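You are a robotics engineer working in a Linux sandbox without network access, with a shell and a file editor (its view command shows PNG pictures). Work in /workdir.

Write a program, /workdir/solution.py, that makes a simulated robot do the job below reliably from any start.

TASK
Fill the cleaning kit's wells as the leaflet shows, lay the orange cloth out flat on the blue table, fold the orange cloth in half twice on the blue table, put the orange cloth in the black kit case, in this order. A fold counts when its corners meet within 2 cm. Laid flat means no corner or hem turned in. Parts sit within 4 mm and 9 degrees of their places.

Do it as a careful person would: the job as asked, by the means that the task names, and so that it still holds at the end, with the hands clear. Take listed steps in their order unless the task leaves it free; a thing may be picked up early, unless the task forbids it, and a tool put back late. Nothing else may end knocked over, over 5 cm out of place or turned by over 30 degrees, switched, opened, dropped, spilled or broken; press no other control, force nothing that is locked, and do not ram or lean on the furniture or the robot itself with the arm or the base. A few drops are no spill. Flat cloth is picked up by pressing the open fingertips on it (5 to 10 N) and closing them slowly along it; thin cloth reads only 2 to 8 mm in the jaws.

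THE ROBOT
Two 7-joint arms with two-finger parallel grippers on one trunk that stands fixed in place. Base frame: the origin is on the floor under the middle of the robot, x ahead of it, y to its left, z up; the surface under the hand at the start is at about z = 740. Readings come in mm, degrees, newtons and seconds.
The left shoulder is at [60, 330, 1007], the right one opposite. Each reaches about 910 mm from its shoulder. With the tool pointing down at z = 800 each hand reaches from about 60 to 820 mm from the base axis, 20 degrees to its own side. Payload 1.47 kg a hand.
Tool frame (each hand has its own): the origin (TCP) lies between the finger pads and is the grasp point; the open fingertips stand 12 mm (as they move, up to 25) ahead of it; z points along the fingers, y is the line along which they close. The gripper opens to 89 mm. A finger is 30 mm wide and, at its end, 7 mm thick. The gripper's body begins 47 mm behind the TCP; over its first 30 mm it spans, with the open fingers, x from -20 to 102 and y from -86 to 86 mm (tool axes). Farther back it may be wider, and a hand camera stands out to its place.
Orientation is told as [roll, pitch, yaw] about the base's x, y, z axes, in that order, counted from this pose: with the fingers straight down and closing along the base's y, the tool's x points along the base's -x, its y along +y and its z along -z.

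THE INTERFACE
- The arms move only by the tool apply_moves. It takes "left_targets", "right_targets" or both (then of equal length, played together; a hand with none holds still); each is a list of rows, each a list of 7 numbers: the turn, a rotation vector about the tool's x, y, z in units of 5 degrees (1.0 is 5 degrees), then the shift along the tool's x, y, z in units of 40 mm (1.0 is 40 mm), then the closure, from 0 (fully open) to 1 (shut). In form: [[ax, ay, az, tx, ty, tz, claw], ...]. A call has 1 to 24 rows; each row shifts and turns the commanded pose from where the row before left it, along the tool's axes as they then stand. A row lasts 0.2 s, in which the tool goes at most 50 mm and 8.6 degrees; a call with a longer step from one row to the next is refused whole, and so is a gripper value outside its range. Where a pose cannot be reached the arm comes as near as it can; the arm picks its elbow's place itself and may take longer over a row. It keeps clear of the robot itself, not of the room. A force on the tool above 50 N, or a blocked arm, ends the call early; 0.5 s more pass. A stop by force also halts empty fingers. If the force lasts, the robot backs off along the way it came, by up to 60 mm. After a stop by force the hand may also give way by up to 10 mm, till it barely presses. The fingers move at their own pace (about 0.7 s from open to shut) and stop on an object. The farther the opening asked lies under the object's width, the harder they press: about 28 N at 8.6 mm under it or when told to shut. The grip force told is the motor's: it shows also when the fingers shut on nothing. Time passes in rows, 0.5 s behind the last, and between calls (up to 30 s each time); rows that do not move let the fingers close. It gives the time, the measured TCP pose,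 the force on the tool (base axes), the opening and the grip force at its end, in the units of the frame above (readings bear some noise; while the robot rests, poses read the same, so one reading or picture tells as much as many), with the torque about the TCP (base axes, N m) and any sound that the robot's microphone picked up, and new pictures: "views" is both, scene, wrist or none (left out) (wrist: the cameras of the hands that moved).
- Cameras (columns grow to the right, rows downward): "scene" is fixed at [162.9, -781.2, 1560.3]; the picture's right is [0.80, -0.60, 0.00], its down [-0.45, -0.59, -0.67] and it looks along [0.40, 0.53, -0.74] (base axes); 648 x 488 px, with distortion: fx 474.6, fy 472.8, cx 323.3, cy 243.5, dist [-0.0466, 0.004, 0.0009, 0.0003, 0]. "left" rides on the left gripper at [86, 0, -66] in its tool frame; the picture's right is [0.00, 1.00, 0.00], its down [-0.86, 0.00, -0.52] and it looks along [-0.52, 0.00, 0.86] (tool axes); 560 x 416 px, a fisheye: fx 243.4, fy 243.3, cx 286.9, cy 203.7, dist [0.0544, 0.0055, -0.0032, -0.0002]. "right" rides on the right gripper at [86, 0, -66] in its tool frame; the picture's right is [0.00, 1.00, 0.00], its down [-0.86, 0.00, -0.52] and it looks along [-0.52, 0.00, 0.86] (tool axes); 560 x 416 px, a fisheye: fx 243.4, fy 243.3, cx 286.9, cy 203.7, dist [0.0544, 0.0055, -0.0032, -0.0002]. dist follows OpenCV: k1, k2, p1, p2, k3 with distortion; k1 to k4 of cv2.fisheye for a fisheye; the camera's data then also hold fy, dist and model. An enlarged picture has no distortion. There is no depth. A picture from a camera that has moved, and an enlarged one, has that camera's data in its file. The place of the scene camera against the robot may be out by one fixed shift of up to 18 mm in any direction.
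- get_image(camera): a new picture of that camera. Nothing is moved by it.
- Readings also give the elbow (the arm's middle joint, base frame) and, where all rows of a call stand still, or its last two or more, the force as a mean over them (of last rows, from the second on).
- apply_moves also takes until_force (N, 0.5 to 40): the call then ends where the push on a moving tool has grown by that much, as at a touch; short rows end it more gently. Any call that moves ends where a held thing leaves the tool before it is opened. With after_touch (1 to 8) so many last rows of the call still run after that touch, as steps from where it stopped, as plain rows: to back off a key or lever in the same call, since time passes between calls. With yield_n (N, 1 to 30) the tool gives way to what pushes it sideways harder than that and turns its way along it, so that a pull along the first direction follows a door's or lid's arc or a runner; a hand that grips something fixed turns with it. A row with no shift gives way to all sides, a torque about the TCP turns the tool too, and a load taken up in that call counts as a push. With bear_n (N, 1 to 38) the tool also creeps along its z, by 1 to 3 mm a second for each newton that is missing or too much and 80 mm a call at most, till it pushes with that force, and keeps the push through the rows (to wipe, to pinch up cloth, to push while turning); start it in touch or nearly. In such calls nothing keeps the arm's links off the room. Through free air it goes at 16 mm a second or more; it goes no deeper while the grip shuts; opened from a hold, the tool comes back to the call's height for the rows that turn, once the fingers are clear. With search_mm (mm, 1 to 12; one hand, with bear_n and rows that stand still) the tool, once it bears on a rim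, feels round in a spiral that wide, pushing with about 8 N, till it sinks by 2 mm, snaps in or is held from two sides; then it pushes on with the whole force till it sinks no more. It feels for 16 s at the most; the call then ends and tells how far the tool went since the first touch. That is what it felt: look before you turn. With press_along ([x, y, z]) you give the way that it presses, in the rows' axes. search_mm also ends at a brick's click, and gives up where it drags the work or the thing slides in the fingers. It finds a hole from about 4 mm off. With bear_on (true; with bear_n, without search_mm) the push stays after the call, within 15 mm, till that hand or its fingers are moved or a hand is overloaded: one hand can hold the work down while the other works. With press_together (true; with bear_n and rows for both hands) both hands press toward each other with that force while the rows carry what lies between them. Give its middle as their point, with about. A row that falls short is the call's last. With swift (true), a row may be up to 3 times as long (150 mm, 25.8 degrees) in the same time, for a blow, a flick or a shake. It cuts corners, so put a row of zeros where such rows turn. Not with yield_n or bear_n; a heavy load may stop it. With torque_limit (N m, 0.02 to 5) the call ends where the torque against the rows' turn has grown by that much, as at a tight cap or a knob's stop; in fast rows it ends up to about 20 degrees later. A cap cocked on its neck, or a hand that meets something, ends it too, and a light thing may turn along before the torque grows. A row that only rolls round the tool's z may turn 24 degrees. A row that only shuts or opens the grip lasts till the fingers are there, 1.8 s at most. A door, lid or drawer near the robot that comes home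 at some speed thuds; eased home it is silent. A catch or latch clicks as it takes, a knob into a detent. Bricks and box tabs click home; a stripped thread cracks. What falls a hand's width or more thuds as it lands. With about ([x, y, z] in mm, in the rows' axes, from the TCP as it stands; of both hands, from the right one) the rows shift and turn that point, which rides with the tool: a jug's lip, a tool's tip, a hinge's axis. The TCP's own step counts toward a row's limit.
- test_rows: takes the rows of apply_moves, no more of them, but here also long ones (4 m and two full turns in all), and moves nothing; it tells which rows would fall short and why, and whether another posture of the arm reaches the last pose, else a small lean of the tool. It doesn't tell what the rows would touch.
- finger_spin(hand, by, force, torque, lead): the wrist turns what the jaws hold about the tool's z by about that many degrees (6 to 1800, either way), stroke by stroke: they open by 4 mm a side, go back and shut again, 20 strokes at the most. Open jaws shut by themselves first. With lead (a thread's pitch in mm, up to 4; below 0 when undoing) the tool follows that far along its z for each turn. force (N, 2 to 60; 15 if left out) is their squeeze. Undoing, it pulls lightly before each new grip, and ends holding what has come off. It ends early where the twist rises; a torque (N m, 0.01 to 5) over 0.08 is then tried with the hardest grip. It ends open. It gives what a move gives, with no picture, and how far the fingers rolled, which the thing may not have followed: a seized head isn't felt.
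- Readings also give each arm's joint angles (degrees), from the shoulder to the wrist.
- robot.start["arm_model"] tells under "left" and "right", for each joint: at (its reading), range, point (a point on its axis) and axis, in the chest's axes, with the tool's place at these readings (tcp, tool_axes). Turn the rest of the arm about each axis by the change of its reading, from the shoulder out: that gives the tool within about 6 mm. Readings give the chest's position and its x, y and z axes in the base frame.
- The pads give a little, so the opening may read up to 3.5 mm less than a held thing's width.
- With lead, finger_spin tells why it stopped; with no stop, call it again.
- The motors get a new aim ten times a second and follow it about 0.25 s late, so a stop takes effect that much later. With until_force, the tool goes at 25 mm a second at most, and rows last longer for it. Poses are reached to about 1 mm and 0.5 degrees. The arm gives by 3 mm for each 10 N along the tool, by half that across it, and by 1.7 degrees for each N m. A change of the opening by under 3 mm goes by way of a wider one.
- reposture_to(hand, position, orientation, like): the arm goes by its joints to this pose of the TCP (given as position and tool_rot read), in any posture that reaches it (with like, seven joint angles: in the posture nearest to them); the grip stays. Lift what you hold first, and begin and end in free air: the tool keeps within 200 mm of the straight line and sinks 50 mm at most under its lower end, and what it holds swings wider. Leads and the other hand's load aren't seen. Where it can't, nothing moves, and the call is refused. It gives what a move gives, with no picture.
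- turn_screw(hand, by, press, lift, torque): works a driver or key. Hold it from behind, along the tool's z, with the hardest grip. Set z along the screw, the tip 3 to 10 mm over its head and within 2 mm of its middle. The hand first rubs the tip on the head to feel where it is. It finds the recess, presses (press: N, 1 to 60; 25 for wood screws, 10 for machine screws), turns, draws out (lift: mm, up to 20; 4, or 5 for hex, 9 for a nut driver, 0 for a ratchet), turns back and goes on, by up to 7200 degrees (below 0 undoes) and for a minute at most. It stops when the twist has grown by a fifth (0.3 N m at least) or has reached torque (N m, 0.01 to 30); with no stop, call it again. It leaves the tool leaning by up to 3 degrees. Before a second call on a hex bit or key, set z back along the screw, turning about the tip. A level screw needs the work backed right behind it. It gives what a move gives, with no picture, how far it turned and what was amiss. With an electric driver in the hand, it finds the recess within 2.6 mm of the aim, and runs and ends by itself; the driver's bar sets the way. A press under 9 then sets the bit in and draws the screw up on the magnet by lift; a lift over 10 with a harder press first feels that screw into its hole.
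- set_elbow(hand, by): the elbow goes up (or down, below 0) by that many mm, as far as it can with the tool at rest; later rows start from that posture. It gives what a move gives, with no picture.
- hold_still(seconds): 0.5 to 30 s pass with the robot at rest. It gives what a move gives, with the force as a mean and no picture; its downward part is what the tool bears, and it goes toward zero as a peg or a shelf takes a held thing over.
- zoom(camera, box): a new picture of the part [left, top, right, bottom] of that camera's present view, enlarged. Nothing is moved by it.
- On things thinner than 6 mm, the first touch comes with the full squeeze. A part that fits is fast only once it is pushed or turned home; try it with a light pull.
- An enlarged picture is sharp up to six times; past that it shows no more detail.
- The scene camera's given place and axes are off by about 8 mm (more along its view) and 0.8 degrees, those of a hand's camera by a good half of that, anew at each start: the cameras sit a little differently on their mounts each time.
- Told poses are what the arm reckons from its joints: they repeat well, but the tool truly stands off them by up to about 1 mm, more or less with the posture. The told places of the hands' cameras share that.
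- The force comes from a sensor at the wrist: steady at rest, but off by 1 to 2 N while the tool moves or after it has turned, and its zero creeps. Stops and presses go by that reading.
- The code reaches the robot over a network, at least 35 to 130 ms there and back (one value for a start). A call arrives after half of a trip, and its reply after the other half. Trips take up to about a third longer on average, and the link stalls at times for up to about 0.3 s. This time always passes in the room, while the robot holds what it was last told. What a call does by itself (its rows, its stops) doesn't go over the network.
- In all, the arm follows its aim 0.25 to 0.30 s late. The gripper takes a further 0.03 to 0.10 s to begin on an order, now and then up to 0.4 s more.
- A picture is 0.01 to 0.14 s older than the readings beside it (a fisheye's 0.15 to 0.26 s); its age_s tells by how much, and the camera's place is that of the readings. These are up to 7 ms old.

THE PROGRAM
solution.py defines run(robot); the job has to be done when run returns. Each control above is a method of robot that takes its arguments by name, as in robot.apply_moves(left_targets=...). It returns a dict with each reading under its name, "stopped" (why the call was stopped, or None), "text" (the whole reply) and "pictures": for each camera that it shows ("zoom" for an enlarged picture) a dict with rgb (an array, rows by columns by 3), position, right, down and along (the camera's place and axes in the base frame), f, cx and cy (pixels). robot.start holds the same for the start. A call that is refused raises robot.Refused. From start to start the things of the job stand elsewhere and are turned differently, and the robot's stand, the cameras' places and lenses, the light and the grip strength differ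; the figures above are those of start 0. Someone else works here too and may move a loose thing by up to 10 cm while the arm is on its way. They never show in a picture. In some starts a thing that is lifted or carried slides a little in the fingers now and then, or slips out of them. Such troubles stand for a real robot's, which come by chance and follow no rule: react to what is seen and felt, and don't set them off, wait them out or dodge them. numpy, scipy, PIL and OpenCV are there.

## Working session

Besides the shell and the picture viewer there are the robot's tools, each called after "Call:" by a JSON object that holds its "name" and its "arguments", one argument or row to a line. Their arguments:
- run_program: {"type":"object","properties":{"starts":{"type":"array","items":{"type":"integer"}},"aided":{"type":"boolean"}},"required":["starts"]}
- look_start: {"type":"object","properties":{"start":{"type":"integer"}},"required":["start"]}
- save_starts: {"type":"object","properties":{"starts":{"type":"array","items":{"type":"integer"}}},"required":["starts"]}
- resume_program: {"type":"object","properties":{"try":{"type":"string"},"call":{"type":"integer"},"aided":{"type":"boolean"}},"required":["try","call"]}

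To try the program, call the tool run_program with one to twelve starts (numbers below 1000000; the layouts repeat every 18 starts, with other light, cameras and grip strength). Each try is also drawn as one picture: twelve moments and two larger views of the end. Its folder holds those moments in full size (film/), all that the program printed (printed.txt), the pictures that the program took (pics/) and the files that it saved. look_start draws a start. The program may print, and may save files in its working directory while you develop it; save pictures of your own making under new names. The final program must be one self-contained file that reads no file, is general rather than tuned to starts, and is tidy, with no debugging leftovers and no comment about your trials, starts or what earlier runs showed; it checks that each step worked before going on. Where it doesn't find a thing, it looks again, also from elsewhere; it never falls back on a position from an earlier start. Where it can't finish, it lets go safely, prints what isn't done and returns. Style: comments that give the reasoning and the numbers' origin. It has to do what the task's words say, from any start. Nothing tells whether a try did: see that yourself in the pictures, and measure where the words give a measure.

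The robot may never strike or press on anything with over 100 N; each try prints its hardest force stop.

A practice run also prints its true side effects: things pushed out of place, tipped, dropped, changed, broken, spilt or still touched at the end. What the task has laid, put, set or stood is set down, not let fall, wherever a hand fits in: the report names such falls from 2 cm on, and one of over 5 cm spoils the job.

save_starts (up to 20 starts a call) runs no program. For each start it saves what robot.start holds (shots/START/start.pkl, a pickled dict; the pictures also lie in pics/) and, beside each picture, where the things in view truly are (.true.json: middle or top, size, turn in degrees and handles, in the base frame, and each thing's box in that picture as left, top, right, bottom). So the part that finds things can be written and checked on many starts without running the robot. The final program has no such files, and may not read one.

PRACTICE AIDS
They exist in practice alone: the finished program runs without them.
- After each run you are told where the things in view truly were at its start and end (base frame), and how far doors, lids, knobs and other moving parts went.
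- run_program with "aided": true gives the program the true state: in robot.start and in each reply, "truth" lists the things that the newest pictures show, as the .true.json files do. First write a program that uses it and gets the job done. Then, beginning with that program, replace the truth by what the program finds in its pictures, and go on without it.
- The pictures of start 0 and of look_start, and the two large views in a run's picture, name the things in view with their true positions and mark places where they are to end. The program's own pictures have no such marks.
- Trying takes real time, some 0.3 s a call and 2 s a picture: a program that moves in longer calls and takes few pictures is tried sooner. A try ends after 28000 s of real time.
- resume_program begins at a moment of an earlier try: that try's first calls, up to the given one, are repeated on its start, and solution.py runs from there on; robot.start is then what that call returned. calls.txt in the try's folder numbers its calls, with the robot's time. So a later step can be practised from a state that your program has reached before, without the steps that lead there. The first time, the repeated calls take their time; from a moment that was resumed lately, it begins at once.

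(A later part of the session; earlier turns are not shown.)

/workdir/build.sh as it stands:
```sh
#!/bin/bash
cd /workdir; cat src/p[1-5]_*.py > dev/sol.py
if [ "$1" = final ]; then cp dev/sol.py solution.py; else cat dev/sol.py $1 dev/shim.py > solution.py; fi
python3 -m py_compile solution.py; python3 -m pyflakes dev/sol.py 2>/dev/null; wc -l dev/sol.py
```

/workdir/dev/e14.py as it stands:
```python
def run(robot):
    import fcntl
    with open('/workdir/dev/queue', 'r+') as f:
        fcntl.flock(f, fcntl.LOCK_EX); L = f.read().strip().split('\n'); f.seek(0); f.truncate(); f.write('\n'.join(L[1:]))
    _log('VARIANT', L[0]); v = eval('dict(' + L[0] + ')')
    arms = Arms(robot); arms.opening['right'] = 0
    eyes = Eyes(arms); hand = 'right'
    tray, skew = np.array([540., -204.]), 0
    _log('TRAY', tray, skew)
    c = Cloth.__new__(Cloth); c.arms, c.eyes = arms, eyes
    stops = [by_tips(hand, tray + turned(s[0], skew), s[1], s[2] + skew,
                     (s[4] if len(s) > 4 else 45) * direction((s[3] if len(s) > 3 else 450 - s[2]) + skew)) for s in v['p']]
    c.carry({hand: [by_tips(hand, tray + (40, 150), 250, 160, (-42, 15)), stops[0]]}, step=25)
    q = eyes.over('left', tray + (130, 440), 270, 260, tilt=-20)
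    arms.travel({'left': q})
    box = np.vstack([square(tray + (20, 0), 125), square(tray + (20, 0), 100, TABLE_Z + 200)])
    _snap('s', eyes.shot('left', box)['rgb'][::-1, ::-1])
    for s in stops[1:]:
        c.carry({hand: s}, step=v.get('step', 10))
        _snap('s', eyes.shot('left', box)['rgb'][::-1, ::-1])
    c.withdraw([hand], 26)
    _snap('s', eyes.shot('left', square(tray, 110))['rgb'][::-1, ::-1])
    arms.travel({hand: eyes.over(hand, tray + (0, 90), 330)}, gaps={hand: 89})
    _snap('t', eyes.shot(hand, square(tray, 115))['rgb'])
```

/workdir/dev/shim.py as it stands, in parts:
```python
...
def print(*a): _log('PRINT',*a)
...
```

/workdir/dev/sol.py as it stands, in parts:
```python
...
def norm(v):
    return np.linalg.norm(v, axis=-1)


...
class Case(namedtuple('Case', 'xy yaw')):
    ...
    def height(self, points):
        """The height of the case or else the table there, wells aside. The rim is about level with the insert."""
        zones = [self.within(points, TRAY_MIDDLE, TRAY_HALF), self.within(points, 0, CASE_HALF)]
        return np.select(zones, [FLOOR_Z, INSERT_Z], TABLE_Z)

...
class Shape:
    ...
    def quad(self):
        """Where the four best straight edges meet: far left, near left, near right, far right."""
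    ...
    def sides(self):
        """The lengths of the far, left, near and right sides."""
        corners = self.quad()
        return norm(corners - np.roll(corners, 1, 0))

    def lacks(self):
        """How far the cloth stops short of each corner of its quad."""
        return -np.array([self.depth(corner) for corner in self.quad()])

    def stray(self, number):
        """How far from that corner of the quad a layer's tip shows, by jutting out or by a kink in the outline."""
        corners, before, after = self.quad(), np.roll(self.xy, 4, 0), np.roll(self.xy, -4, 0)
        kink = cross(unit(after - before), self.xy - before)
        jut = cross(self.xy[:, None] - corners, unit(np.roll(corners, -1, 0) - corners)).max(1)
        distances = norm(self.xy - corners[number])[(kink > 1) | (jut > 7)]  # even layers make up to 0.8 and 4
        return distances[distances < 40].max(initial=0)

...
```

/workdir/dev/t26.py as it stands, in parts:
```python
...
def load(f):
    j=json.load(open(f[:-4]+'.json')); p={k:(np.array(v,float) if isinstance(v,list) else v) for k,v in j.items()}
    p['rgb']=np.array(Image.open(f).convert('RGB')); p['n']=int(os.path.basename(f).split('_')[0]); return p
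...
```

View /workdir/pics/a.png

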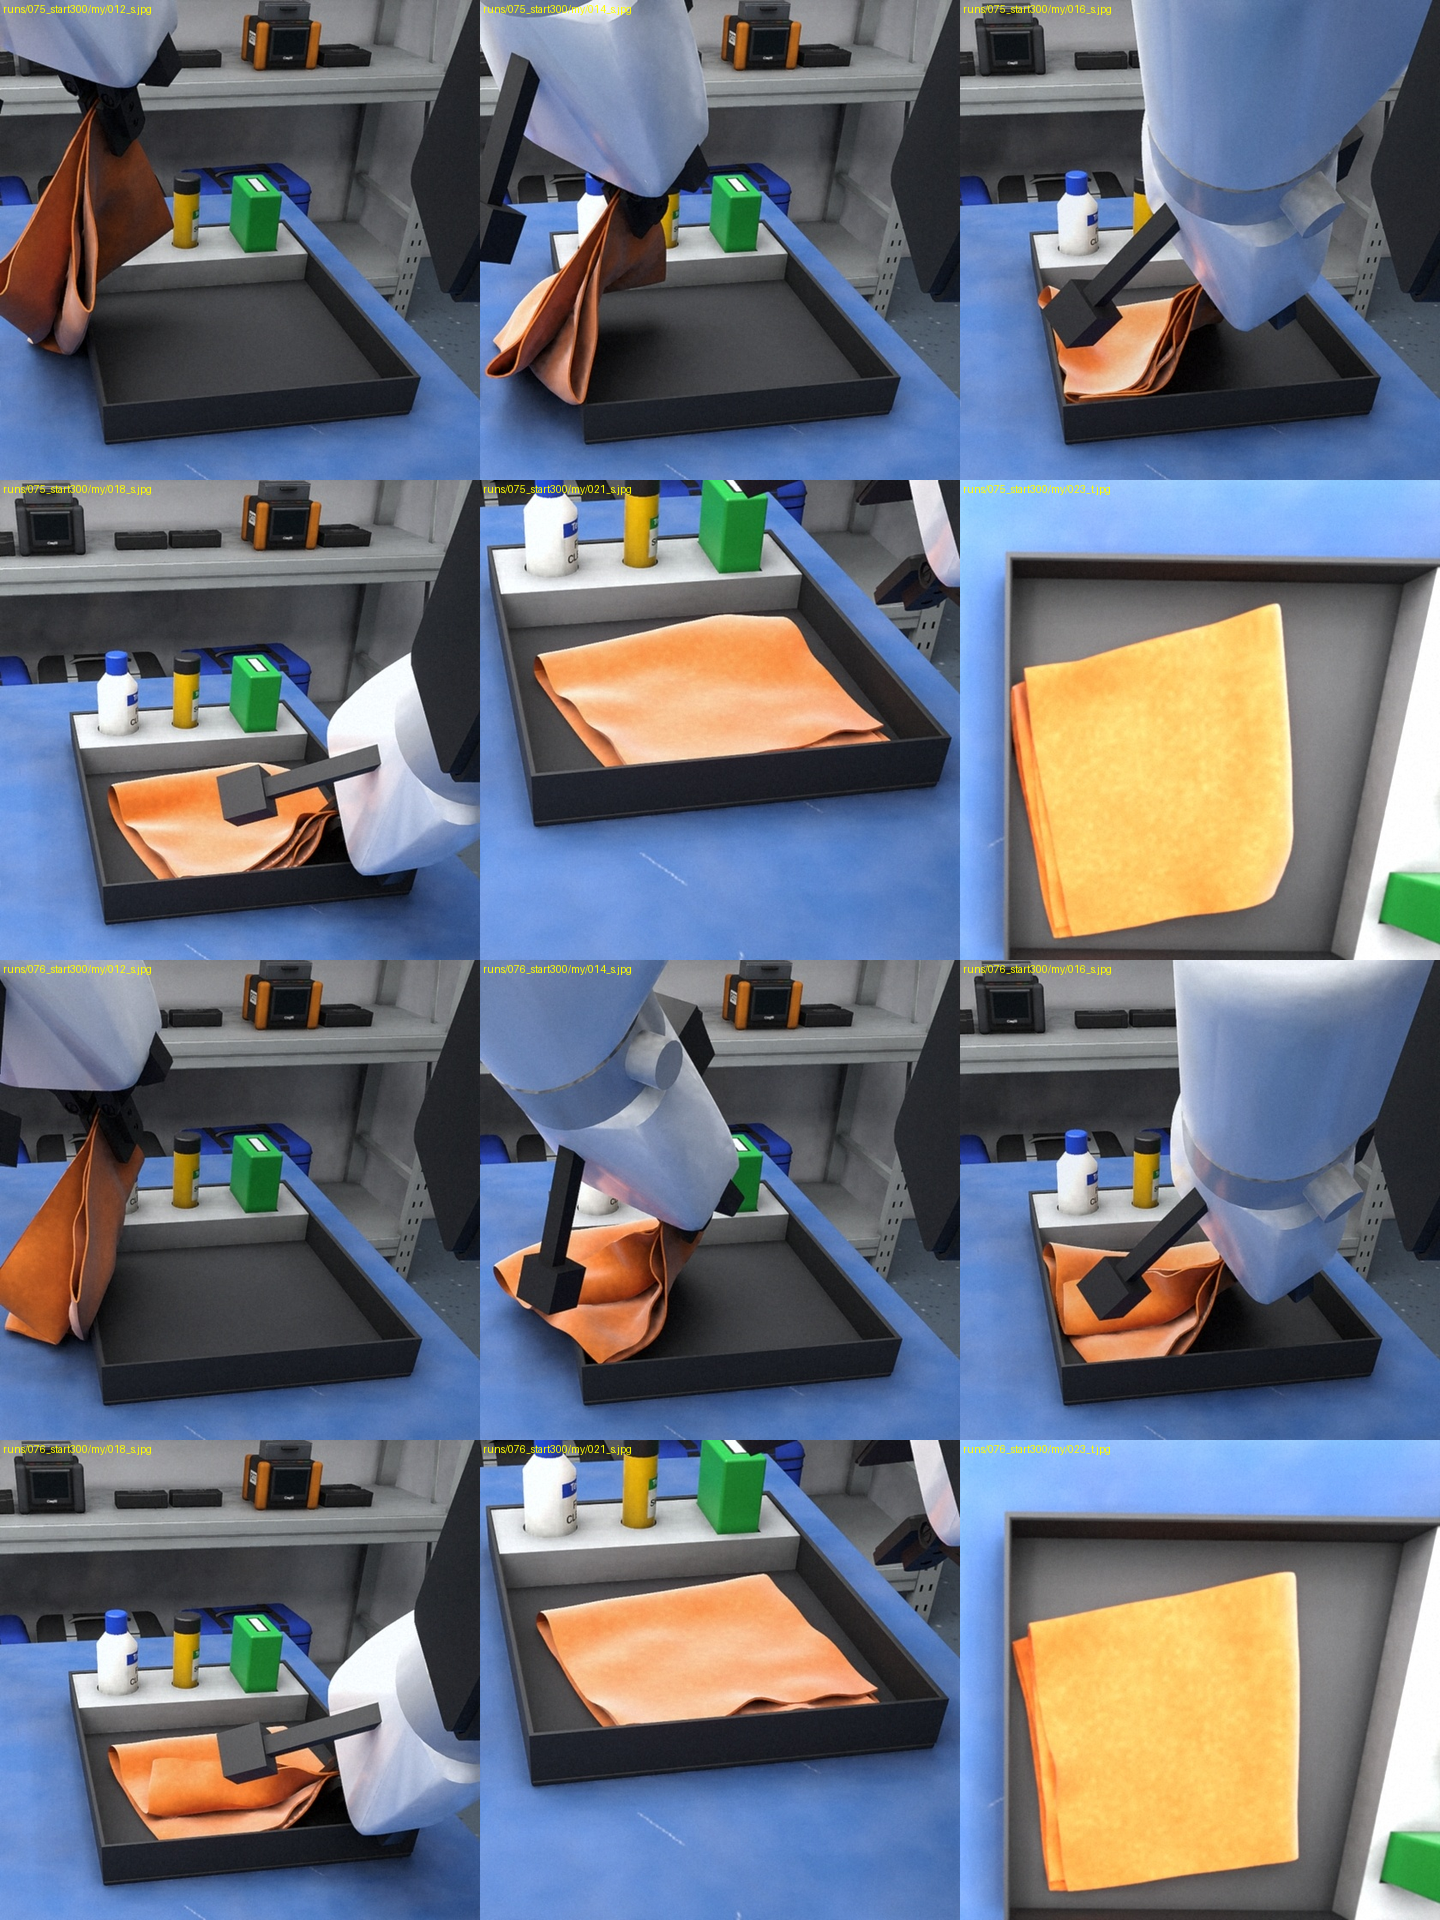

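```bash
cd /workdir; cat > dev/queue <<'E'
p=[((78,-66),240,225),((78,-66),185,225),((68,-32),150,225),((48,4),112,220),((-15,28),70,200),((-71,35),18,182)]
p=[((72,-66),240,225),((72,-66),185,225),((58,-34),150,225),((34,-2),112,218),((-22,24),70,198),((-71,35),18,182)]
E
./build.sh dev/e14.py; cat dev/t32.py; cat dev/t26.py
```

```text
1732 dev/sol.py
from t27 import *
R=[]
for name,sp,S in data():
    if sp>60 or not S or S[-1].area>0.3*SIDE**2: continue
    H=[s for s in S if 0.4<s.area/SIDE**2<0.6]; Q=[s for s in S[:-1] if s.area/SIDE**2<0.35]
    if not (Q and H): continue
    t=(H[0].stray(0),H[0].stray(3),Q[0].stray(0),Q[0].stray(3),S[-1].stray(1))
    if max(t)>14 or sp>17: R.append((sp,'%s %2d | %2d %2d | %2d %2d | %2d'%(name,sp,*t)))
for r in sorted(R,reverse=True): print(r[1])
for name,kind,pics,s,K in pickle.load(open('/tmp/folds.pkl','rb')):
    if kind!='H' and name<'050':
        t=s.stray(norm(s.quad()-K.mean(0)[:2]).argmin())
        if t>14 or spread(K)>19: print(name,kind,round(spread(K)),round(t))
from t26 import load
for n in (415,417,423,430):
    p=load(f'/workdir/runs/071_start293/pics/{n}_zoom.png'); p['rgb']=np.clip(p['rgb']*[1.067,1.095,1.174],0,255).astype(np.uint8)
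    print(cloth_in(p,Grid((460,290),280)),cloth_in(p,Grid((550,50),640,4.0)))
# offline: rebuild the last attempt's outlines (after fold 1, before fold 2, after fold 2, in the tray) from a run's pictures
import sys,glob,json,pickle,os
from sol import *
from PIL import Image
from multiprocessing import Pool
def load(f):
    j=json.load(open(f[:-4]+'.json')); p={k:(np.array(v,float) if isinstance(v,list) else v) for k,v in j.items()}
    p['rgb']=np.array(Image.open(f).convert('RGB')); p['n']=int(os.path.basename(f).split('_')[0]); return p
def one(d):
    cv2.setNumThreads(1)
    fs=sorted(glob.glob(d+'/pics/*_zoom.png'),key=lambda f:int(os.path.basename(f).split('_')[0]))
    P=[load(f) for f in fs[:8]]; E=Eyes.__new__(Eyes); E.gain={}; E.mount={}
    for h,ps,c in (('left',P[::2],(520,260)),('right',P[1::2],(540,-200))):
        t=np.concatenate([p['rgb'][coloured(p['rgb'],'table')] for p in ps]); E.gain[h]=TABLE_RGB/np.median(t,0); E.mount[h]=E.best_mount(ps,Grid(c,280))
    P=[p for p in map(load,fs[-75:]) if norm(p['position']-load(d+'/pics/000_scene.png')['position'])>5]; out=[]
    for k in range(len(P)-3,-1,-3):
        h='right' if not out else 'left'; ps=[E.corrected(h,p) for p in P[k:k+3]]
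        if ps[0]['position'][2]>1160: continue
        c=(ps[0]['position']+ps[2]['position'])[:2]/2; g=Grid(c,210 if not out else 275)
        if not all(f and f[1] for f in (cloth_in(p,g) for p in ps)): continue
        s=Shape(aligned(ps,g),g); s.n=ps[0]['n']; s.z=round(ps[0]['position'][2]-740,-1); out.append(s)
        if s.area>0.8*SIDE**2: break
    pickle.dump(out[::-1],open('/tmp/sh_'+os.path.basename(d)+'.pkl','wb'))
    return os.path.basename(d),len(out)
if __name__=='__main__':
    print(Pool(2).map(one,sum([sorted(glob.glob(f'/workdir/runs/{g}*')) for g in sys.argv[1:]],[]),1)[:3])
```

Call:
{"name": "resume_program", "arguments": {
  "try": "072_start300",
  "call": 327
}}

```text
start 300: the program ran to its end; ended at 768 s after 23 calls; force stops 0; side effects: none; picture: runs/077_start300/film.png
truly, at the start (base frame, mm): solvent bottle middle [794.0, -396.0, 784.0], turned -179.0 degrees; swab tube middle [676.0, -80.0, 781.0], turned 154.0 degrees; reel cleaner middle [739.0, -269.0, 776.0], turned -77.0 degrees; orange cloth middle [608.0, 244.0, 763.0], its own corners [[561.0, 323.0, 760.0], [554.0, 251.0, 743.0], [529.0, 212.0, 741.0], [677.0, 309.0, 741.0]], 21% lying open; blue table top [730.0, 50.0, 740.0], turned -90.0 degrees; black kit case top [540.0, -204.0, 744.0], turned -90.0 degrees
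truly, at the end (base frame, mm): solvent bottle middle [602.0, -341.0, 787.0], turned -90.0 degrees; swab tube middle [542.0, -343.0, 785.0], turned -92.0 degrees; reel cleaner middle [481.0, -342.0, 780.0], turned -90.0 degrees; orange cloth middle [530.0, -197.0, 754.0], its own corners [[467.0, -127.0, 750.0], [462.0, -129.0, 747.0], [459.0, -127.0, 745.0], [461.0, -137.0, 752.0]], 24% lying open; blue table top [730.0, 50.0, 740.0], turned -90.0 degrees; black kit case top [540.0, -204.0, 744.0], turned -90.0 degrees; black kit case middle [540.0, -240.0, 755.0], turned -90.0 degrees
```

Call:
{"name": "resume_program", "arguments": {
  "try": "072_start300",
  "call": 327
}}

```text
start 300: the program ran to its end; ended at 768 s after 23 calls; force stops 0; side effects: none; picture: runs/078_start300/film.png
truly, at the start (base frame, mm): solvent bottle middle [794.0, -396.0, 784.0], turned -179.0 degrees; swab tube middle [676.0, -80.0, 781.0], turned 154.0 degrees; reel cleaner middle [739.0, -269.0, 776.0], turned -77.0 degrees; orange cloth middle [608.0, 244.0, 763.0], its own corners [[561.0, 323.0, 760.0], [554.0, 251.0, 743.0], [529.0, 212.0, 741.0], [677.0, 309.0, 741.0]], 21% lying open; blue table top [730.0, 50.0, 740.0], turned -90.0 degrees; black kit case top [540.0, -204.0, 744.0], turned -90.0 degrees
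truly, at the end (base frame, mm): solvent bottle middle [602.0, -341.0, 787.0], turned -90.0 degrees; swab tube middle [542.0, -343.0, 785.0], turned -92.0 degrees; reel cleaner middle [481.0, -342.0, 780.0], turned -90.0 degrees; orange cloth middle [531.0, -198.0, 752.0], its own corners [[468.0, -128.0, 749.0], [463.0, -129.0, 747.0], [462.0, -127.0, 745.0], [462.0, -138.0, 752.0]], 25% lying open; blue table top [730.0, 50.0, 740.0], turned -90.0 degrees; black kit case top [540.0, -204.0, 744.0], turned -90.0 degrees; black kit case middle [540.0, -240.0, 755.0], turned -90.0 degrees
```

```bash
cd /workdir && dev/M 2 5 5 380
```

```text
VARIANT p=[((78,-66),240,225),((78,-66),185,225),((68,-32),150,225),((48,4),112,220),((-15,28),70,200),((-71,35),18,182)]
VARIANT p=[((72,-66),240,225),((72,-66),185,225),((58,-34),150,225),((34,-2),112,218),((-22,24),70,198),((-71,35),18,182)]
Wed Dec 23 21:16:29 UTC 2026
```

View /workdir/pics/a.png

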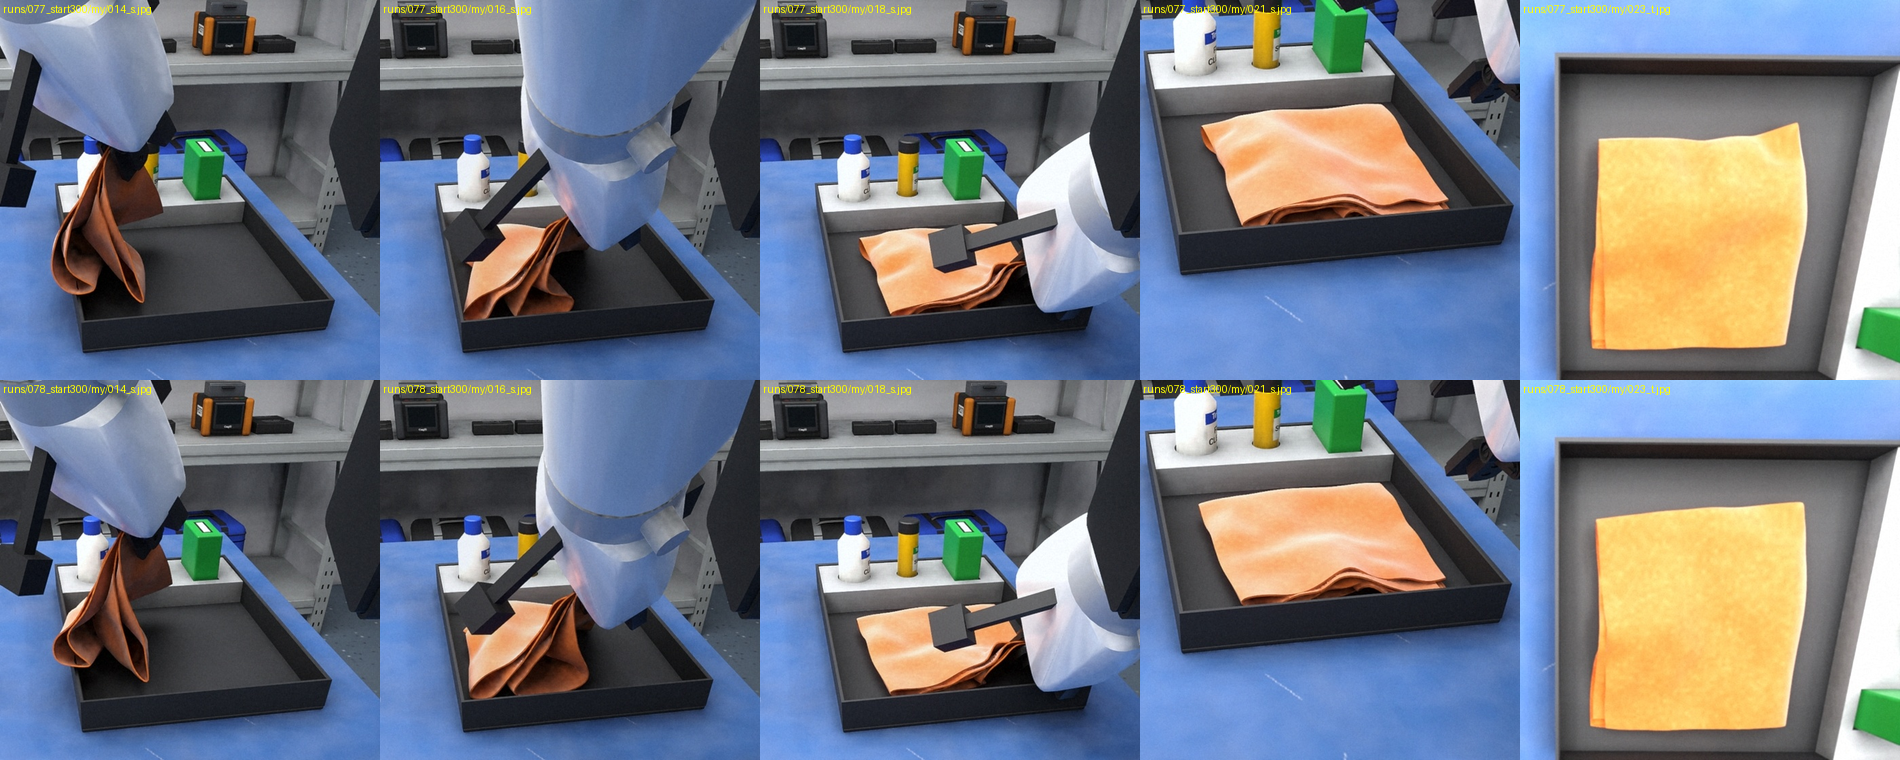

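```bash
cd /workdir; cat > dev/queue <<'E'
p=[((102,-66),240,225),((102,-66),185,225),((84,-32),150,225),((60,2),112,220),((-10,24),70,200),((-69,30),18,182)]
p=[((115,-66),240,212),((115,-66),185,212),((92,-34),152,212),((62,-4),118,210),((-10,20),72,198),((-69,30),18,182)]
E
./build.sh dev/e14.py; (cd dev && python3 t26.py 072 > /tmp/t26.out 2>&1 &) 
```

```text
1732 dev/sol.py
```

Call:
{"name": "resume_program", "arguments": {
  "try": "072_start300",
  "call": 327
}}

```text
start 300: the program ran to its end; ended at 768 s after 23 calls; force stops 0; side effects: none; picture: runs/079_start300/film.png
truly, at the start (base frame, mm): solvent bottle middle [794.0, -396.0, 784.0], turned -179.0 degrees; swab tube middle [676.0, -80.0, 781.0], turned 154.0 degrees; reel cleaner middle [739.0, -269.0, 776.0], turned -77.0 degrees; orange cloth middle [608.0, 244.0, 763.0], its own corners [[561.0, 323.0, 760.0], [554.0, 251.0, 743.0], [529.0, 212.0, 741.0], [677.0, 309.0, 741.0]], 21% lying open; blue table top [730.0, 50.0, 740.0], turned -90.0 degrees; black kit case top [540.0, -204.0, 744.0], turned -90.0 degrees
truly, at the end (base frame, mm): solvent bottle middle [602.0, -341.0, 787.0], turned -90.0 degrees; swab tube middle [542.0, -343.0, 785.0], turned -92.0 degrees; reel cleaner middle [481.0, -342.0, 780.0], turned -90.0 degrees; orange cloth middle [539.0, -192.0, 749.0], its own corners [[461.0, -135.0, 750.0], [456.0, -138.0, 747.0], [456.0, -135.0, 745.0], [456.0, -145.0, 752.0]], 26% lying open; blue table top [730.0, 50.0, 740.0], turned -90.0 degrees; black kit case top [540.0, -204.0, 744.0], turned -90.0 degrees; black kit case middle [540.0, -240.0, 755.0], turned -90.0 degrees
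```

Call:
{"name": "resume_program", "arguments": {
  "try": "072_start300",
  "call": 327
}}

```text
start 300: the program ran to its end; ended at 768 s after 23 calls; force stops 0; side effects: none; picture: runs/080_start300/film.png
truly, at the start (base frame, mm): solvent bottle middle [794.0, -396.0, 784.0], turned -179.0 degrees; swab tube middle [676.0, -80.0, 781.0], turned 154.0 degrees; reel cleaner middle [739.0, -269.0, 776.0], turned -77.0 degrees; orange cloth middle [608.0, 244.0, 763.0], its own corners [[561.0, 323.0, 760.0], [554.0, 251.0, 743.0], [529.0, 212.0, 741.0], [677.0, 309.0, 741.0]], 21% lying open; blue table top [730.0, 50.0, 740.0], turned -90.0 degrees; black kit case top [540.0, -204.0, 744.0], turned -90.0 degrees
truly, at the end (base frame, mm): solvent bottle middle [602.0, -341.0, 787.0], turned -90.0 degrees; swab tube middle [542.0, -343.0, 785.0], turned -92.0 degrees; reel cleaner middle [481.0, -342.0, 780.0], turned -90.0 degrees; orange cloth middle [539.0, -194.0, 748.0], its own corners [[462.0, -137.0, 751.0], [457.0, -137.0, 747.0], [457.0, -134.0, 745.0], [459.0, -146.0, 752.0]], 26% lying open; blue table top [730.0, 50.0, 740.0], turned -90.0 degrees; black kit case top [540.0, -204.0, 744.0], turned -90.0 degrees; black kit case middle [540.0, -240.0, 755.0], turned -90.0 degrees
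```

```bash
cd /workdir && dev/M 2 5 5 380; cat /tmp/t26.out
```

```text
VARIANT p=[((102,-66),240,225),((102,-66),185,225),((84,-32),150,225),((60,2),112,220),((-10,24),70,200),((-69,30),18,182)]
VARIANT p=[((115,-66),240,212),((115,-66),185,212),((92,-34),152,212),((62,-4),118,210),((-10,20),72,198),((-69,30),18,182)]
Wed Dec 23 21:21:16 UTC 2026
[('072_start294', 6), ('072_start295', 6), ('072_start296', 6)]
```

View /workdir/pics/a.png

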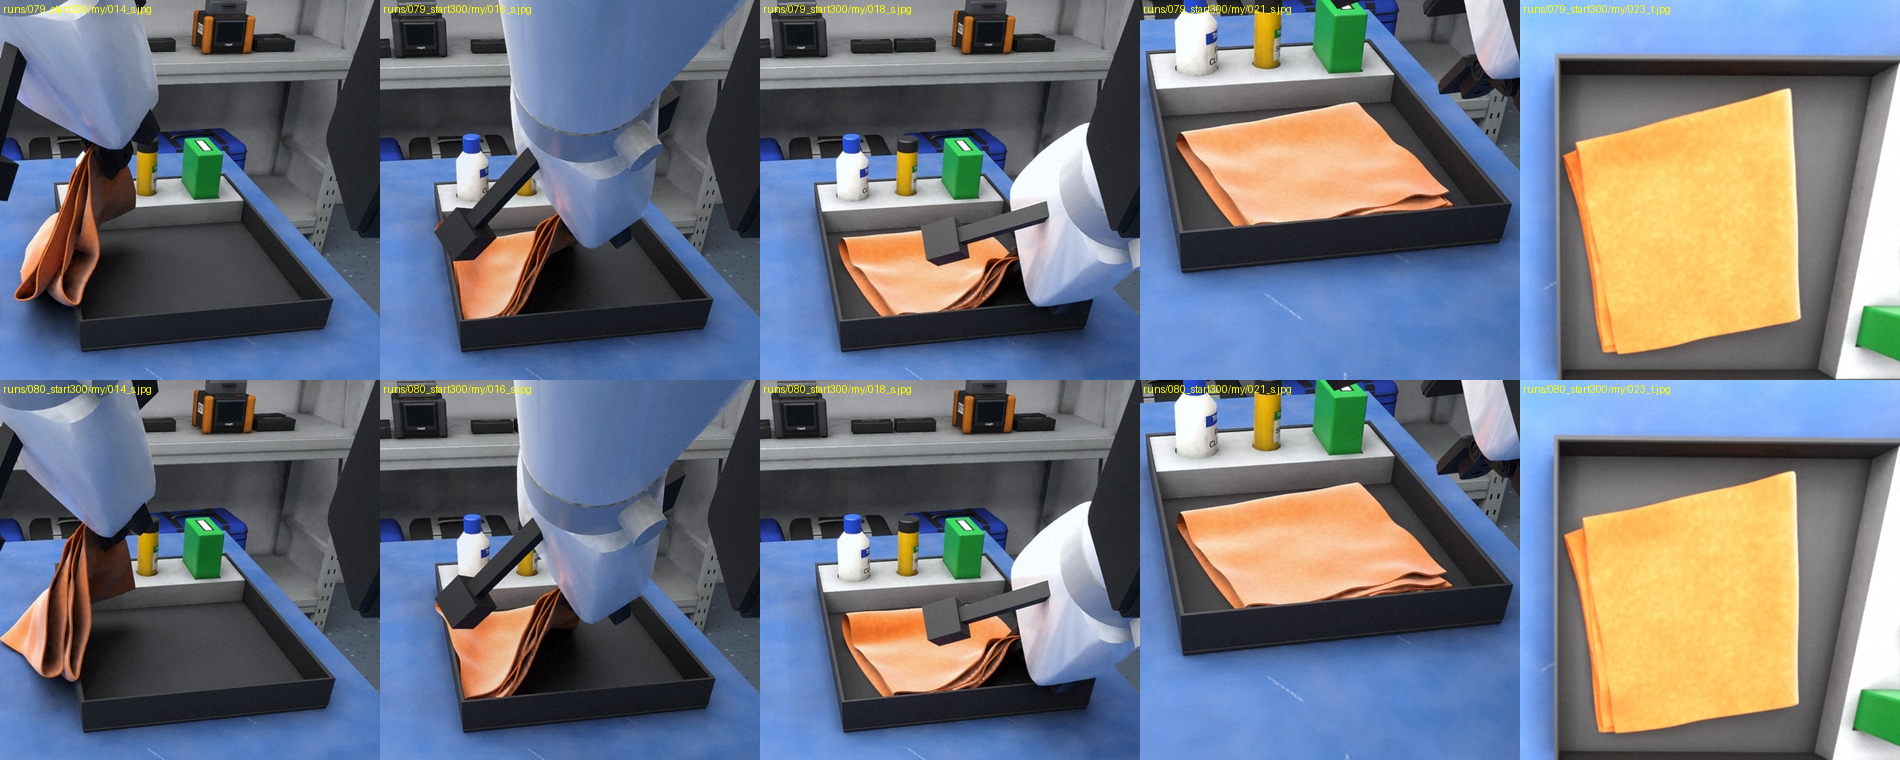

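```bash
cd /workdir; sed -i "s/tray, skew = np.array(\[540., -204.\]), 0/tray, skew = np.array(v.get('t', [540., -204.])), v.get('k', 0)/" dev/e14.py; cat > dev/queue <<'E'
p=[((120,-80),240,208),((120,-80),185,208),((95,-55),152,208),((62,-26),118,206),((-10,6),72,196),((-70,33),18,182)]
E
./build.sh dev/e14.py; tail -18 runs/072_start299/calls.txt; cd dev; python3 - <<'E'
from sol import *
import pickle,glob
for f in sorted(glob.glob('/tmp/sh_072*')):
    S=pickle.load(open(f,'rb')); s=S[-1]; q=s.quad()
    out=[]
    for a,b in zip(q,np.roll(q,-1,0)):
        pr=a+np.outer(np.linspace(0.1,0.9,9),b-a); h=s.height[norm(s.xy-pr[:,None]).argmin(1)]; out.append(h.round().astype(int).tolist())
    print(f[-7:-4],'left',out[0],'sides',s.sides().round(),'stray0 %.0f'%s.stray(0),s.lacks().round())
E
grep -h -o '"name": "black kit case", "top[^}]*' ../shots/*/pics/*scene.true.json | sort | uniq -c
```

```text
1732 dev/sol.py
315 699.9 s apply_moves
316 700.7 s apply_moves
317 701.5 s apply_moves
318 701.5 s zoom
319 706.8 s apply_moves
320 712.2 s apply_moves
321 714.0 s apply_moves
322 719.3 s apply_moves
323 721.5 s apply_moves
324 723.5 s apply_moves
325 726.2 s apply_moves
326 728.8 s apply_moves
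327 728.9 s zoom
328 730.8 s apply_moves
329 730.9 s zoom
330 732.8 s apply_moves
331 732.9 s zoom
332 737.1 s apply_moves
294 left [7, 9, 13, 27, 26, 23, 18, 12, 7] sides [137. 143. 150. 128.] stray0 0 [3. 4. 7. 8.]
295 left [7, 8, 8, 8, 11, 9, 9, 10, 9] sides [146. 156. 152. 143.] stray0 0 [ 5.  3.  3. 12.]
296 left [6, 5, 5, 5, 7, 6, 6, 6, 6] sides [139. 149. 151. 141.] stray0 0 [ 4.  5.  7. 14.]
297 left [10, 10, 8, 10, 12, 10, 8, 9, 8] sides [137. 151. 156. 148.] stray0 0 [ 1.  5.  5. 12.]
298 left [11, 8, 8, 8, 8, 8, 8, 8, 7] sides [142. 154. 151. 147.] stray0 0 [ 4.  3.  4. 12.]
299 left [13, 12, 8, 8, 7, 6, 11, 24, 25] sides [156. 147. 138. 152.] stray0 0 [ 9.  0.  6. 11.]
300 left [26, 20, 20, 23, 23, 16, 9, 7, 8] sides [137. 152. 153. 143.] stray0 21 [5. 4. 2. 9.]
301 left [12, 11, 11, 7, 19, 19, 13, 8, 6] sides [142. 149. 148. 144.] stray0 24 [ 6.  1.  3. 17.]
302 left [15, 9, 11, 11, 10, 10, 11, 9, 9] sides [139. 154. 157. 145.] stray0 0 [ 2.  6.  3. 14.]
303 left [16, 12, 9, 7, 8, 6, 7, 7, 7] sides [144. 153. 154. 140.] stray0 0 [ 3.  6.  2. 14.]
304 left [7, 7, 9, 9, 9, 13, 12, 13, 11] sides [144. 153. 153. 138.] stray0 0 [ 7.  2.  4. 16.]
305 left [17, 16, 13, 15, 6, 5, 6, 8, 9] sides [154. 149. 137. 150.] stray0 16 [10.  1.  2. 12.]
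      2 "name": "black kit case", "top": [390.0, -104.0, 744.0], "size": [198.0, 194.0], "yaw": -90.0
      1 "name": "black kit case", "top": [390.0, -204.0, 744.0], "size": [198.0, 194.0], "yaw": -90.0
      1 "name": "black kit case", "top": [407.0, -246.0, 744.0], "size": [198.0, 194.0], "yaw": 1.0
      3 "name": "black kit case", "top": [440.0, -204.0, 744.0], "size": [198.0, 194.0], "yaw": -90.0
      3 "name": "black kit case", "top": [440.0, -254.0, 744.0], "size": [198.0, 194.0], "yaw": -90.0
      1 "name": "black kit case", "top": [490.0, -154.0, 744.0], "size": [198.0, 194.0], "yaw": -90.0
      5 "name": "black kit case", "top": [490.0, -204.0, 744.0], "size": [198.0, 194.0], "yaw": -90.0
      2 "name": "black kit case", "top": [490.0, -254.0, 744.0], "size": [198.0, 194.0], "yaw": -90.0
      1 "name": "black kit case", "top": [540.0, -204.0, 744.0], "size": [198.0, 194.0], "yaw": -90.0
```

Call:
{"name": "resume_program", "arguments": {
  "try": "072_start300",
  "call": 327
}}

```text
start 300: the program ran to its end; ended at 768 s after 23 calls; force stops 0; side effects: none; picture: runs/081_start300/film.png
truly, at the start (base frame, mm): solvent bottle middle [794.0, -396.0, 784.0], turned -179.0 degrees; swab tube middle [676.0, -80.0, 781.0], turned 154.0 degrees; reel cleaner middle [739.0, -269.0, 776.0], turned -77.0 degrees; orange cloth middle [608.0, 244.0, 763.0], its own corners [[561.0, 323.0, 760.0], [554.0, 251.0, 743.0], [529.0, 212.0, 741.0], [677.0, 309.0, 741.0]], 21% lying open; blue table top [730.0, 50.0, 740.0], turned -90.0 degrees; black kit case top [540.0, -204.0, 744.0], turned -90.0 degrees
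truly, at the end (base frame, mm): solvent bottle middle [602.0, -341.0, 787.0], turned -90.0 degrees; swab tube middle [542.0, -343.0, 785.0], turned -92.0 degrees; reel cleaner middle [481.0, -342.0, 780.0], turned -90.0 degrees; orange cloth middle [536.0, -197.0, 748.0], its own corners [[464.0, -132.0, 750.0], [460.0, -132.0, 747.0], [458.0, -131.0, 745.0], [460.0, -141.0, 752.0]], 26% lying open; blue table top [730.0, 50.0, 740.0], turned -90.0 degrees; black kit case top [540.0, -204.0, 744.0], turned -90.0 degrees; black kit case middle [540.0, -240.0, 755.0], turned -90.0 degrees
```

```bash
cd /workdir && dev/M 1 8 4 460
```

```text
VARIANT p=[((120,-80),240,208),((120,-80),185,208),((95,-55),152,208),((62,-26),118,206),((-10,6),72,196),((-70,33),18,182)]
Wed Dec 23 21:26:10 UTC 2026
```

View /workdir/pics/a.png

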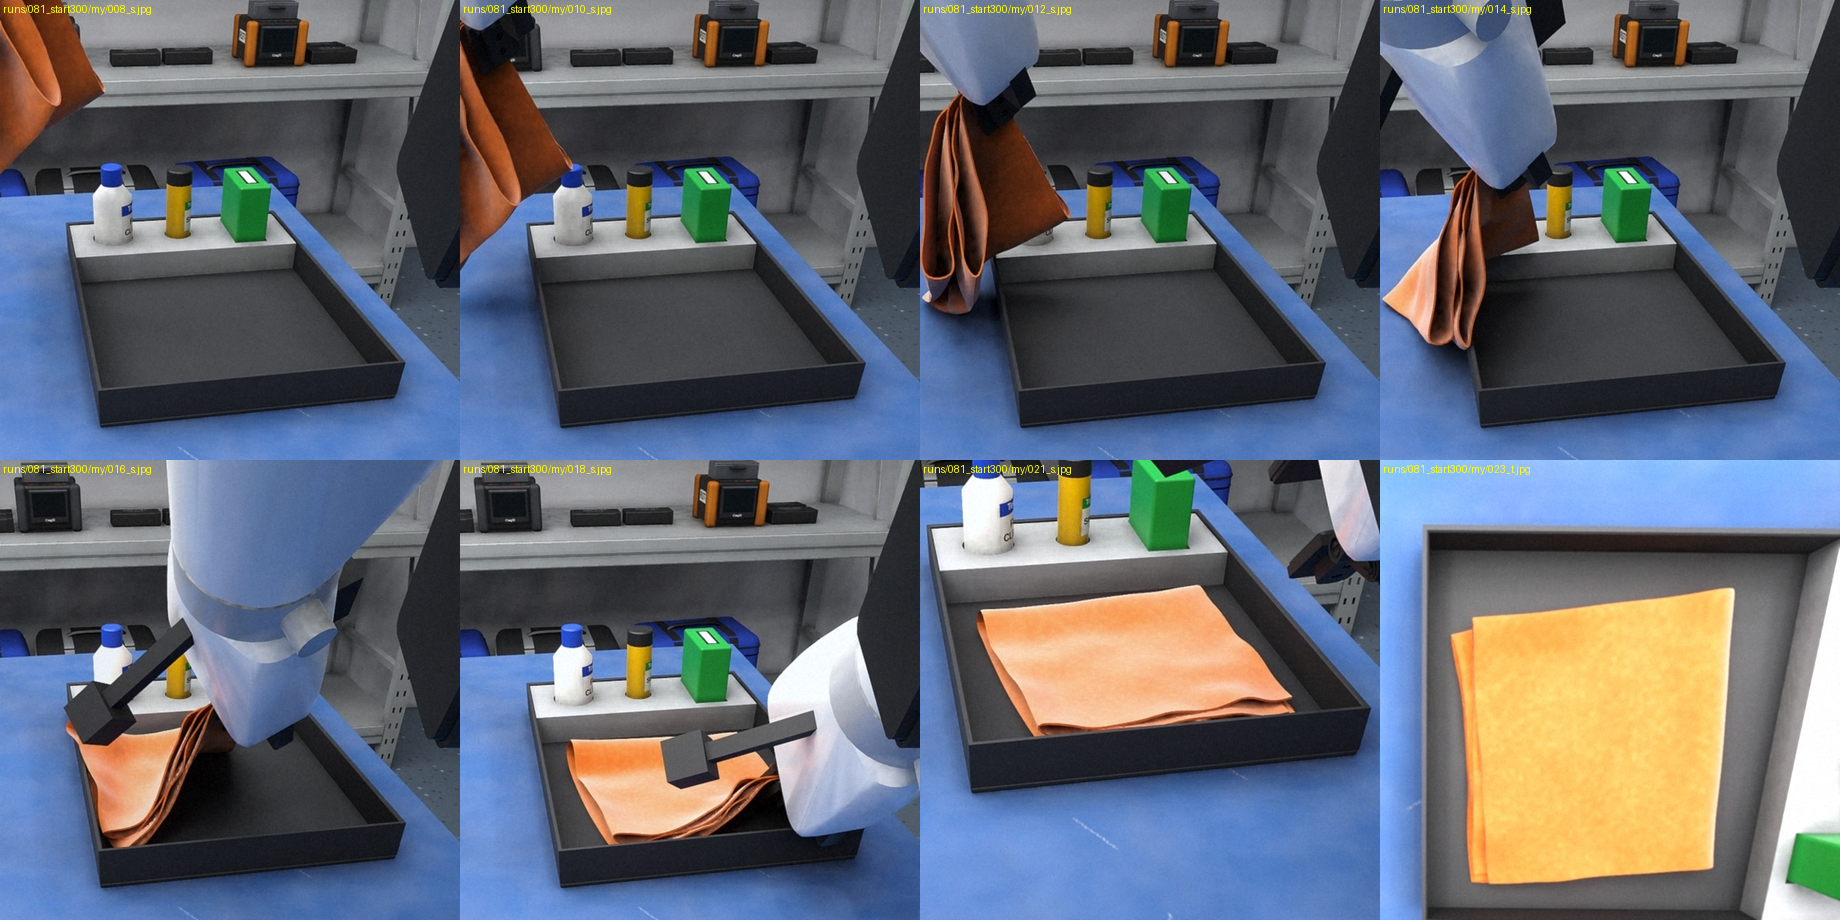

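```bash
cd /workdir; cat > dev/queue <<'E'
t=[408.,-246.],k=1,p=[((120,-78),240,208),((120,-78),185,208),((95,-55),152,208),((62,-26),118,206),((-10,6),72,196),((-70,33),18,182)]
E
./build.sh dev/e14.py
```

```text
1732 dev/sol.py
```

Call:
{"name": "resume_program", "arguments": {
  "try": "072_start299",
  "call": 319
}}

```text
start 299: the program ran to its end; ended at 736 s after 23 calls; force stops 0; side effects: none; picture: runs/082_start299/film.png
truly, at the start (base frame, mm): solvent bottle middle [543.0, 55.0, 784.0], turned -87.0 degrees; swab tube middle [616.0, 95.0, 781.0], turned -34.0 degrees; reel cleaner middle [638.0, -83.0, 776.0], turned -155.0 degrees; orange cloth middle [465.0, 391.0, 759.0], its own corners [[398.0, 460.0, 741.0], [461.0, 400.0, 741.0], [403.0, 354.0, 751.0], [546.0, 485.0, 741.0]], 26% lying open; blue table top [580.0, 150.0, 740.0], turned -90.0 degrees; black kit case top [408.0, -246.0, 744.0], turned 1.0 degrees; black kit case middle [444.0, -245.0, 755.0], turned 1.0 degrees
truly, at the end (base frame, mm): solvent bottle middle [546.0, -180.0, 787.0], turned 1.0 degrees; swab tube middle [546.0, -241.0, 785.0], turned 2.0 degrees; reel cleaner middle [548.0, -302.0, 780.0], turned 2.0 degrees; orange cloth middle [410.0, -244.0, 753.0], its own corners [[335.0, -184.0, 748.0], [334.0, -186.0, 752.0], [330.0, -183.0, 746.0], [338.0, -179.0, 747.0]], 23% lying open; blue table top [580.0, 150.0, 740.0], turned -90.0 degrees; black kit case top [408.0, -246.0, 744.0], turned 1.0 degrees; black kit case middle [444.0, -245.0, 755.0], turned 1.0 degrees; leaflet middle [799.0, -99.0, 873.0], turned -88.0 degrees
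```

```bash
cd /workdir && dev/M 1 8 4 460
```

```text
VARIANT t=[408.,-246.],k=1,p=[((120,-78),240,208),((120,-78),185,208),((95,-55),152,208),((62,-26),118,206),((-10,6),72,196),((-70,33),18,182)]
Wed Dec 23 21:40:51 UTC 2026
```

View /workdir/pics/a.png

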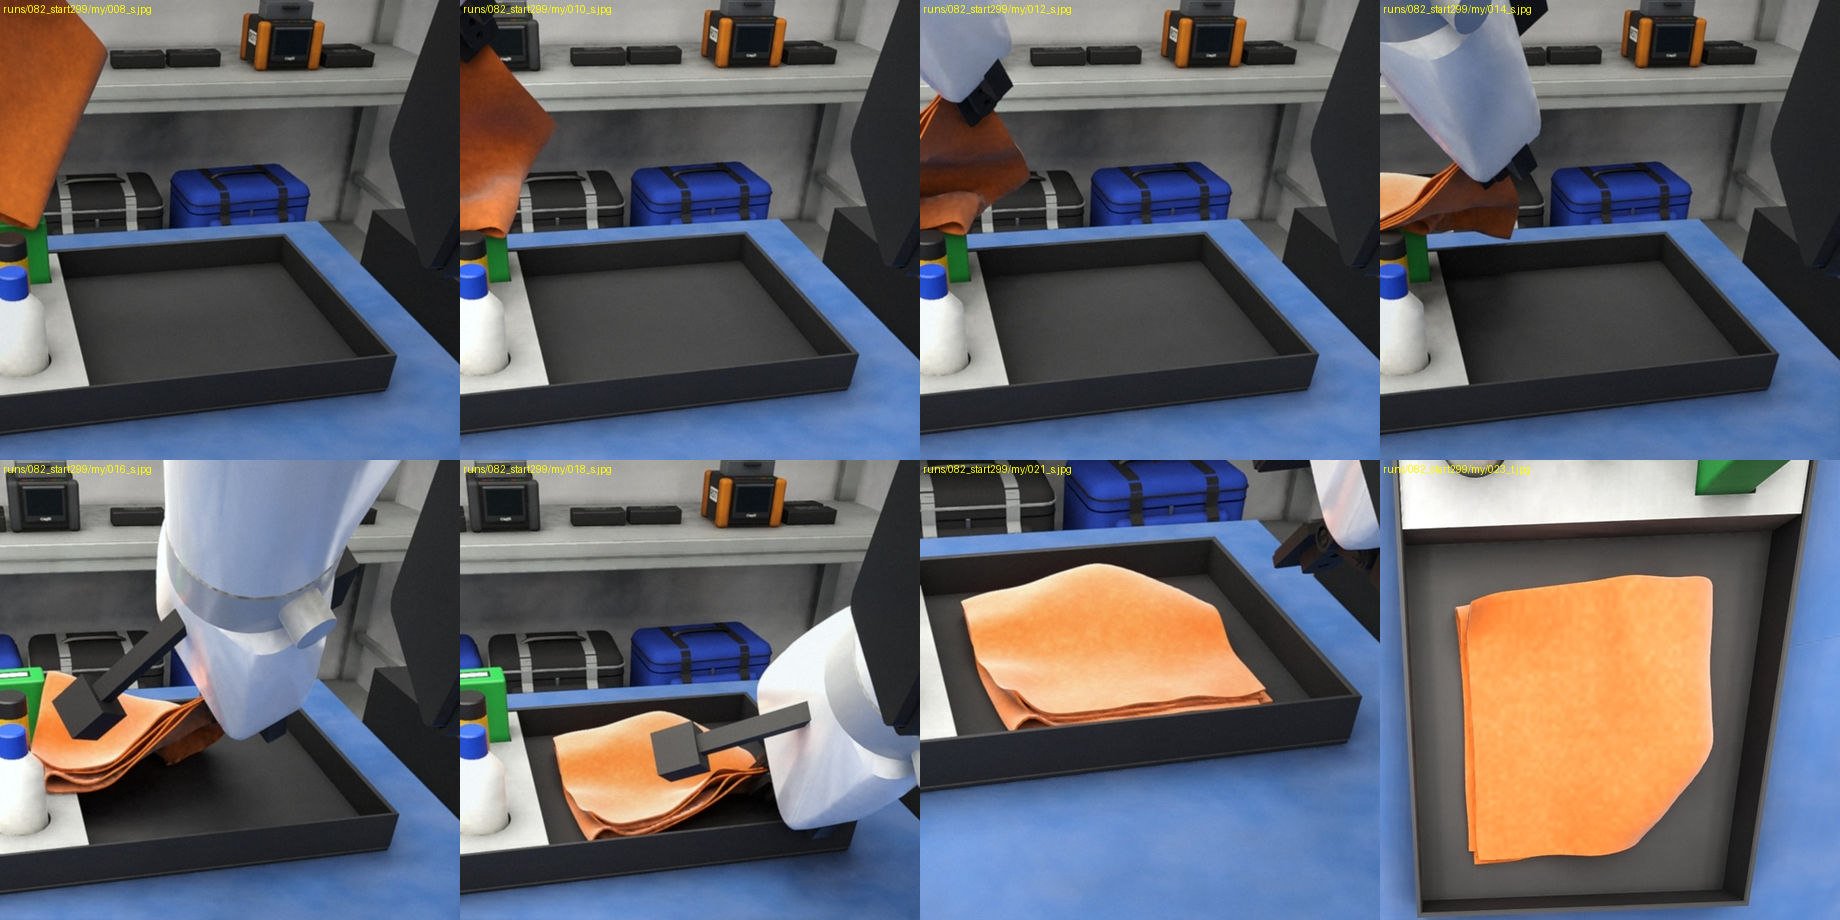

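```bash
cd /workdir; sed -i "s/square(tray + (20, 0), 125), square(tray + (20, 0), 100/square(tray + (40, 0), 145), square(tray + (40, 0), 110/" dev/e14.py; cat > dev/queue <<'E'
t=[408.,-246.],k=1,p=[((58,-122),240,228),((58,-122),185,228),((44,-92),152,225),((24,-58),118,218),((-22,-5),72,200),((-70,35),18,182)]
t=[408.,-246.],k=1,p=[((90,-112),240,215),((90,-112),185,215),((70,-82),152,213),((42,-48),118,210),((-16,-2),72,198),((-70,35),18,182)]
E
./build.sh dev/e14.py
```

```text
1732 dev/sol.py
```

Call:
{"name": "resume_program", "arguments": {
  "try": "072_start299",
  "call": 319
}}

```text
start 299: the program ran to its end; ended at 736 s after 23 calls; force stops 0; side effects: none; picture: runs/083_start299/film.png
truly, at the start (base frame, mm): solvent bottle middle [543.0, 55.0, 784.0], turned -87.0 degrees; swab tube middle [616.0, 95.0, 781.0], turned -34.0 degrees; reel cleaner middle [638.0, -83.0, 776.0], turned -155.0 degrees; orange cloth middle [465.0, 391.0, 759.0], its own corners [[398.0, 460.0, 741.0], [461.0, 400.0, 741.0], [403.0, 354.0, 751.0], [546.0, 485.0, 741.0]], 26% lying open; blue table top [580.0, 150.0, 740.0], turned -90.0 degrees; black kit case top [408.0, -246.0, 744.0], turned 1.0 degrees; black kit case middle [444.0, -245.0, 755.0], turned 1.0 degrees
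truly, at the end (base frame, mm): solvent bottle middle [546.0, -180.0, 787.0], turned 1.0 degrees; swab tube middle [546.0, -241.0, 785.0], turned 2.0 degrees; reel cleaner middle [548.0, -302.0, 780.0], turned 2.0 degrees; orange cloth middle [403.0, -253.0, 749.0], its own corners [[341.0, -179.0, 748.0], [338.0, -180.0, 752.0], [334.0, -178.0, 746.0], [345.0, -175.0, 747.0]], 26% lying open; blue table top [580.0, 150.0, 740.0], turned -90.0 degrees; black kit case top [408.0, -246.0, 744.0], turned 1.0 degrees; black kit case middle [444.0, -245.0, 755.0], turned 1.0 degrees; leaflet middle [799.0, -99.0, 873.0], turned -88.0 degrees
```

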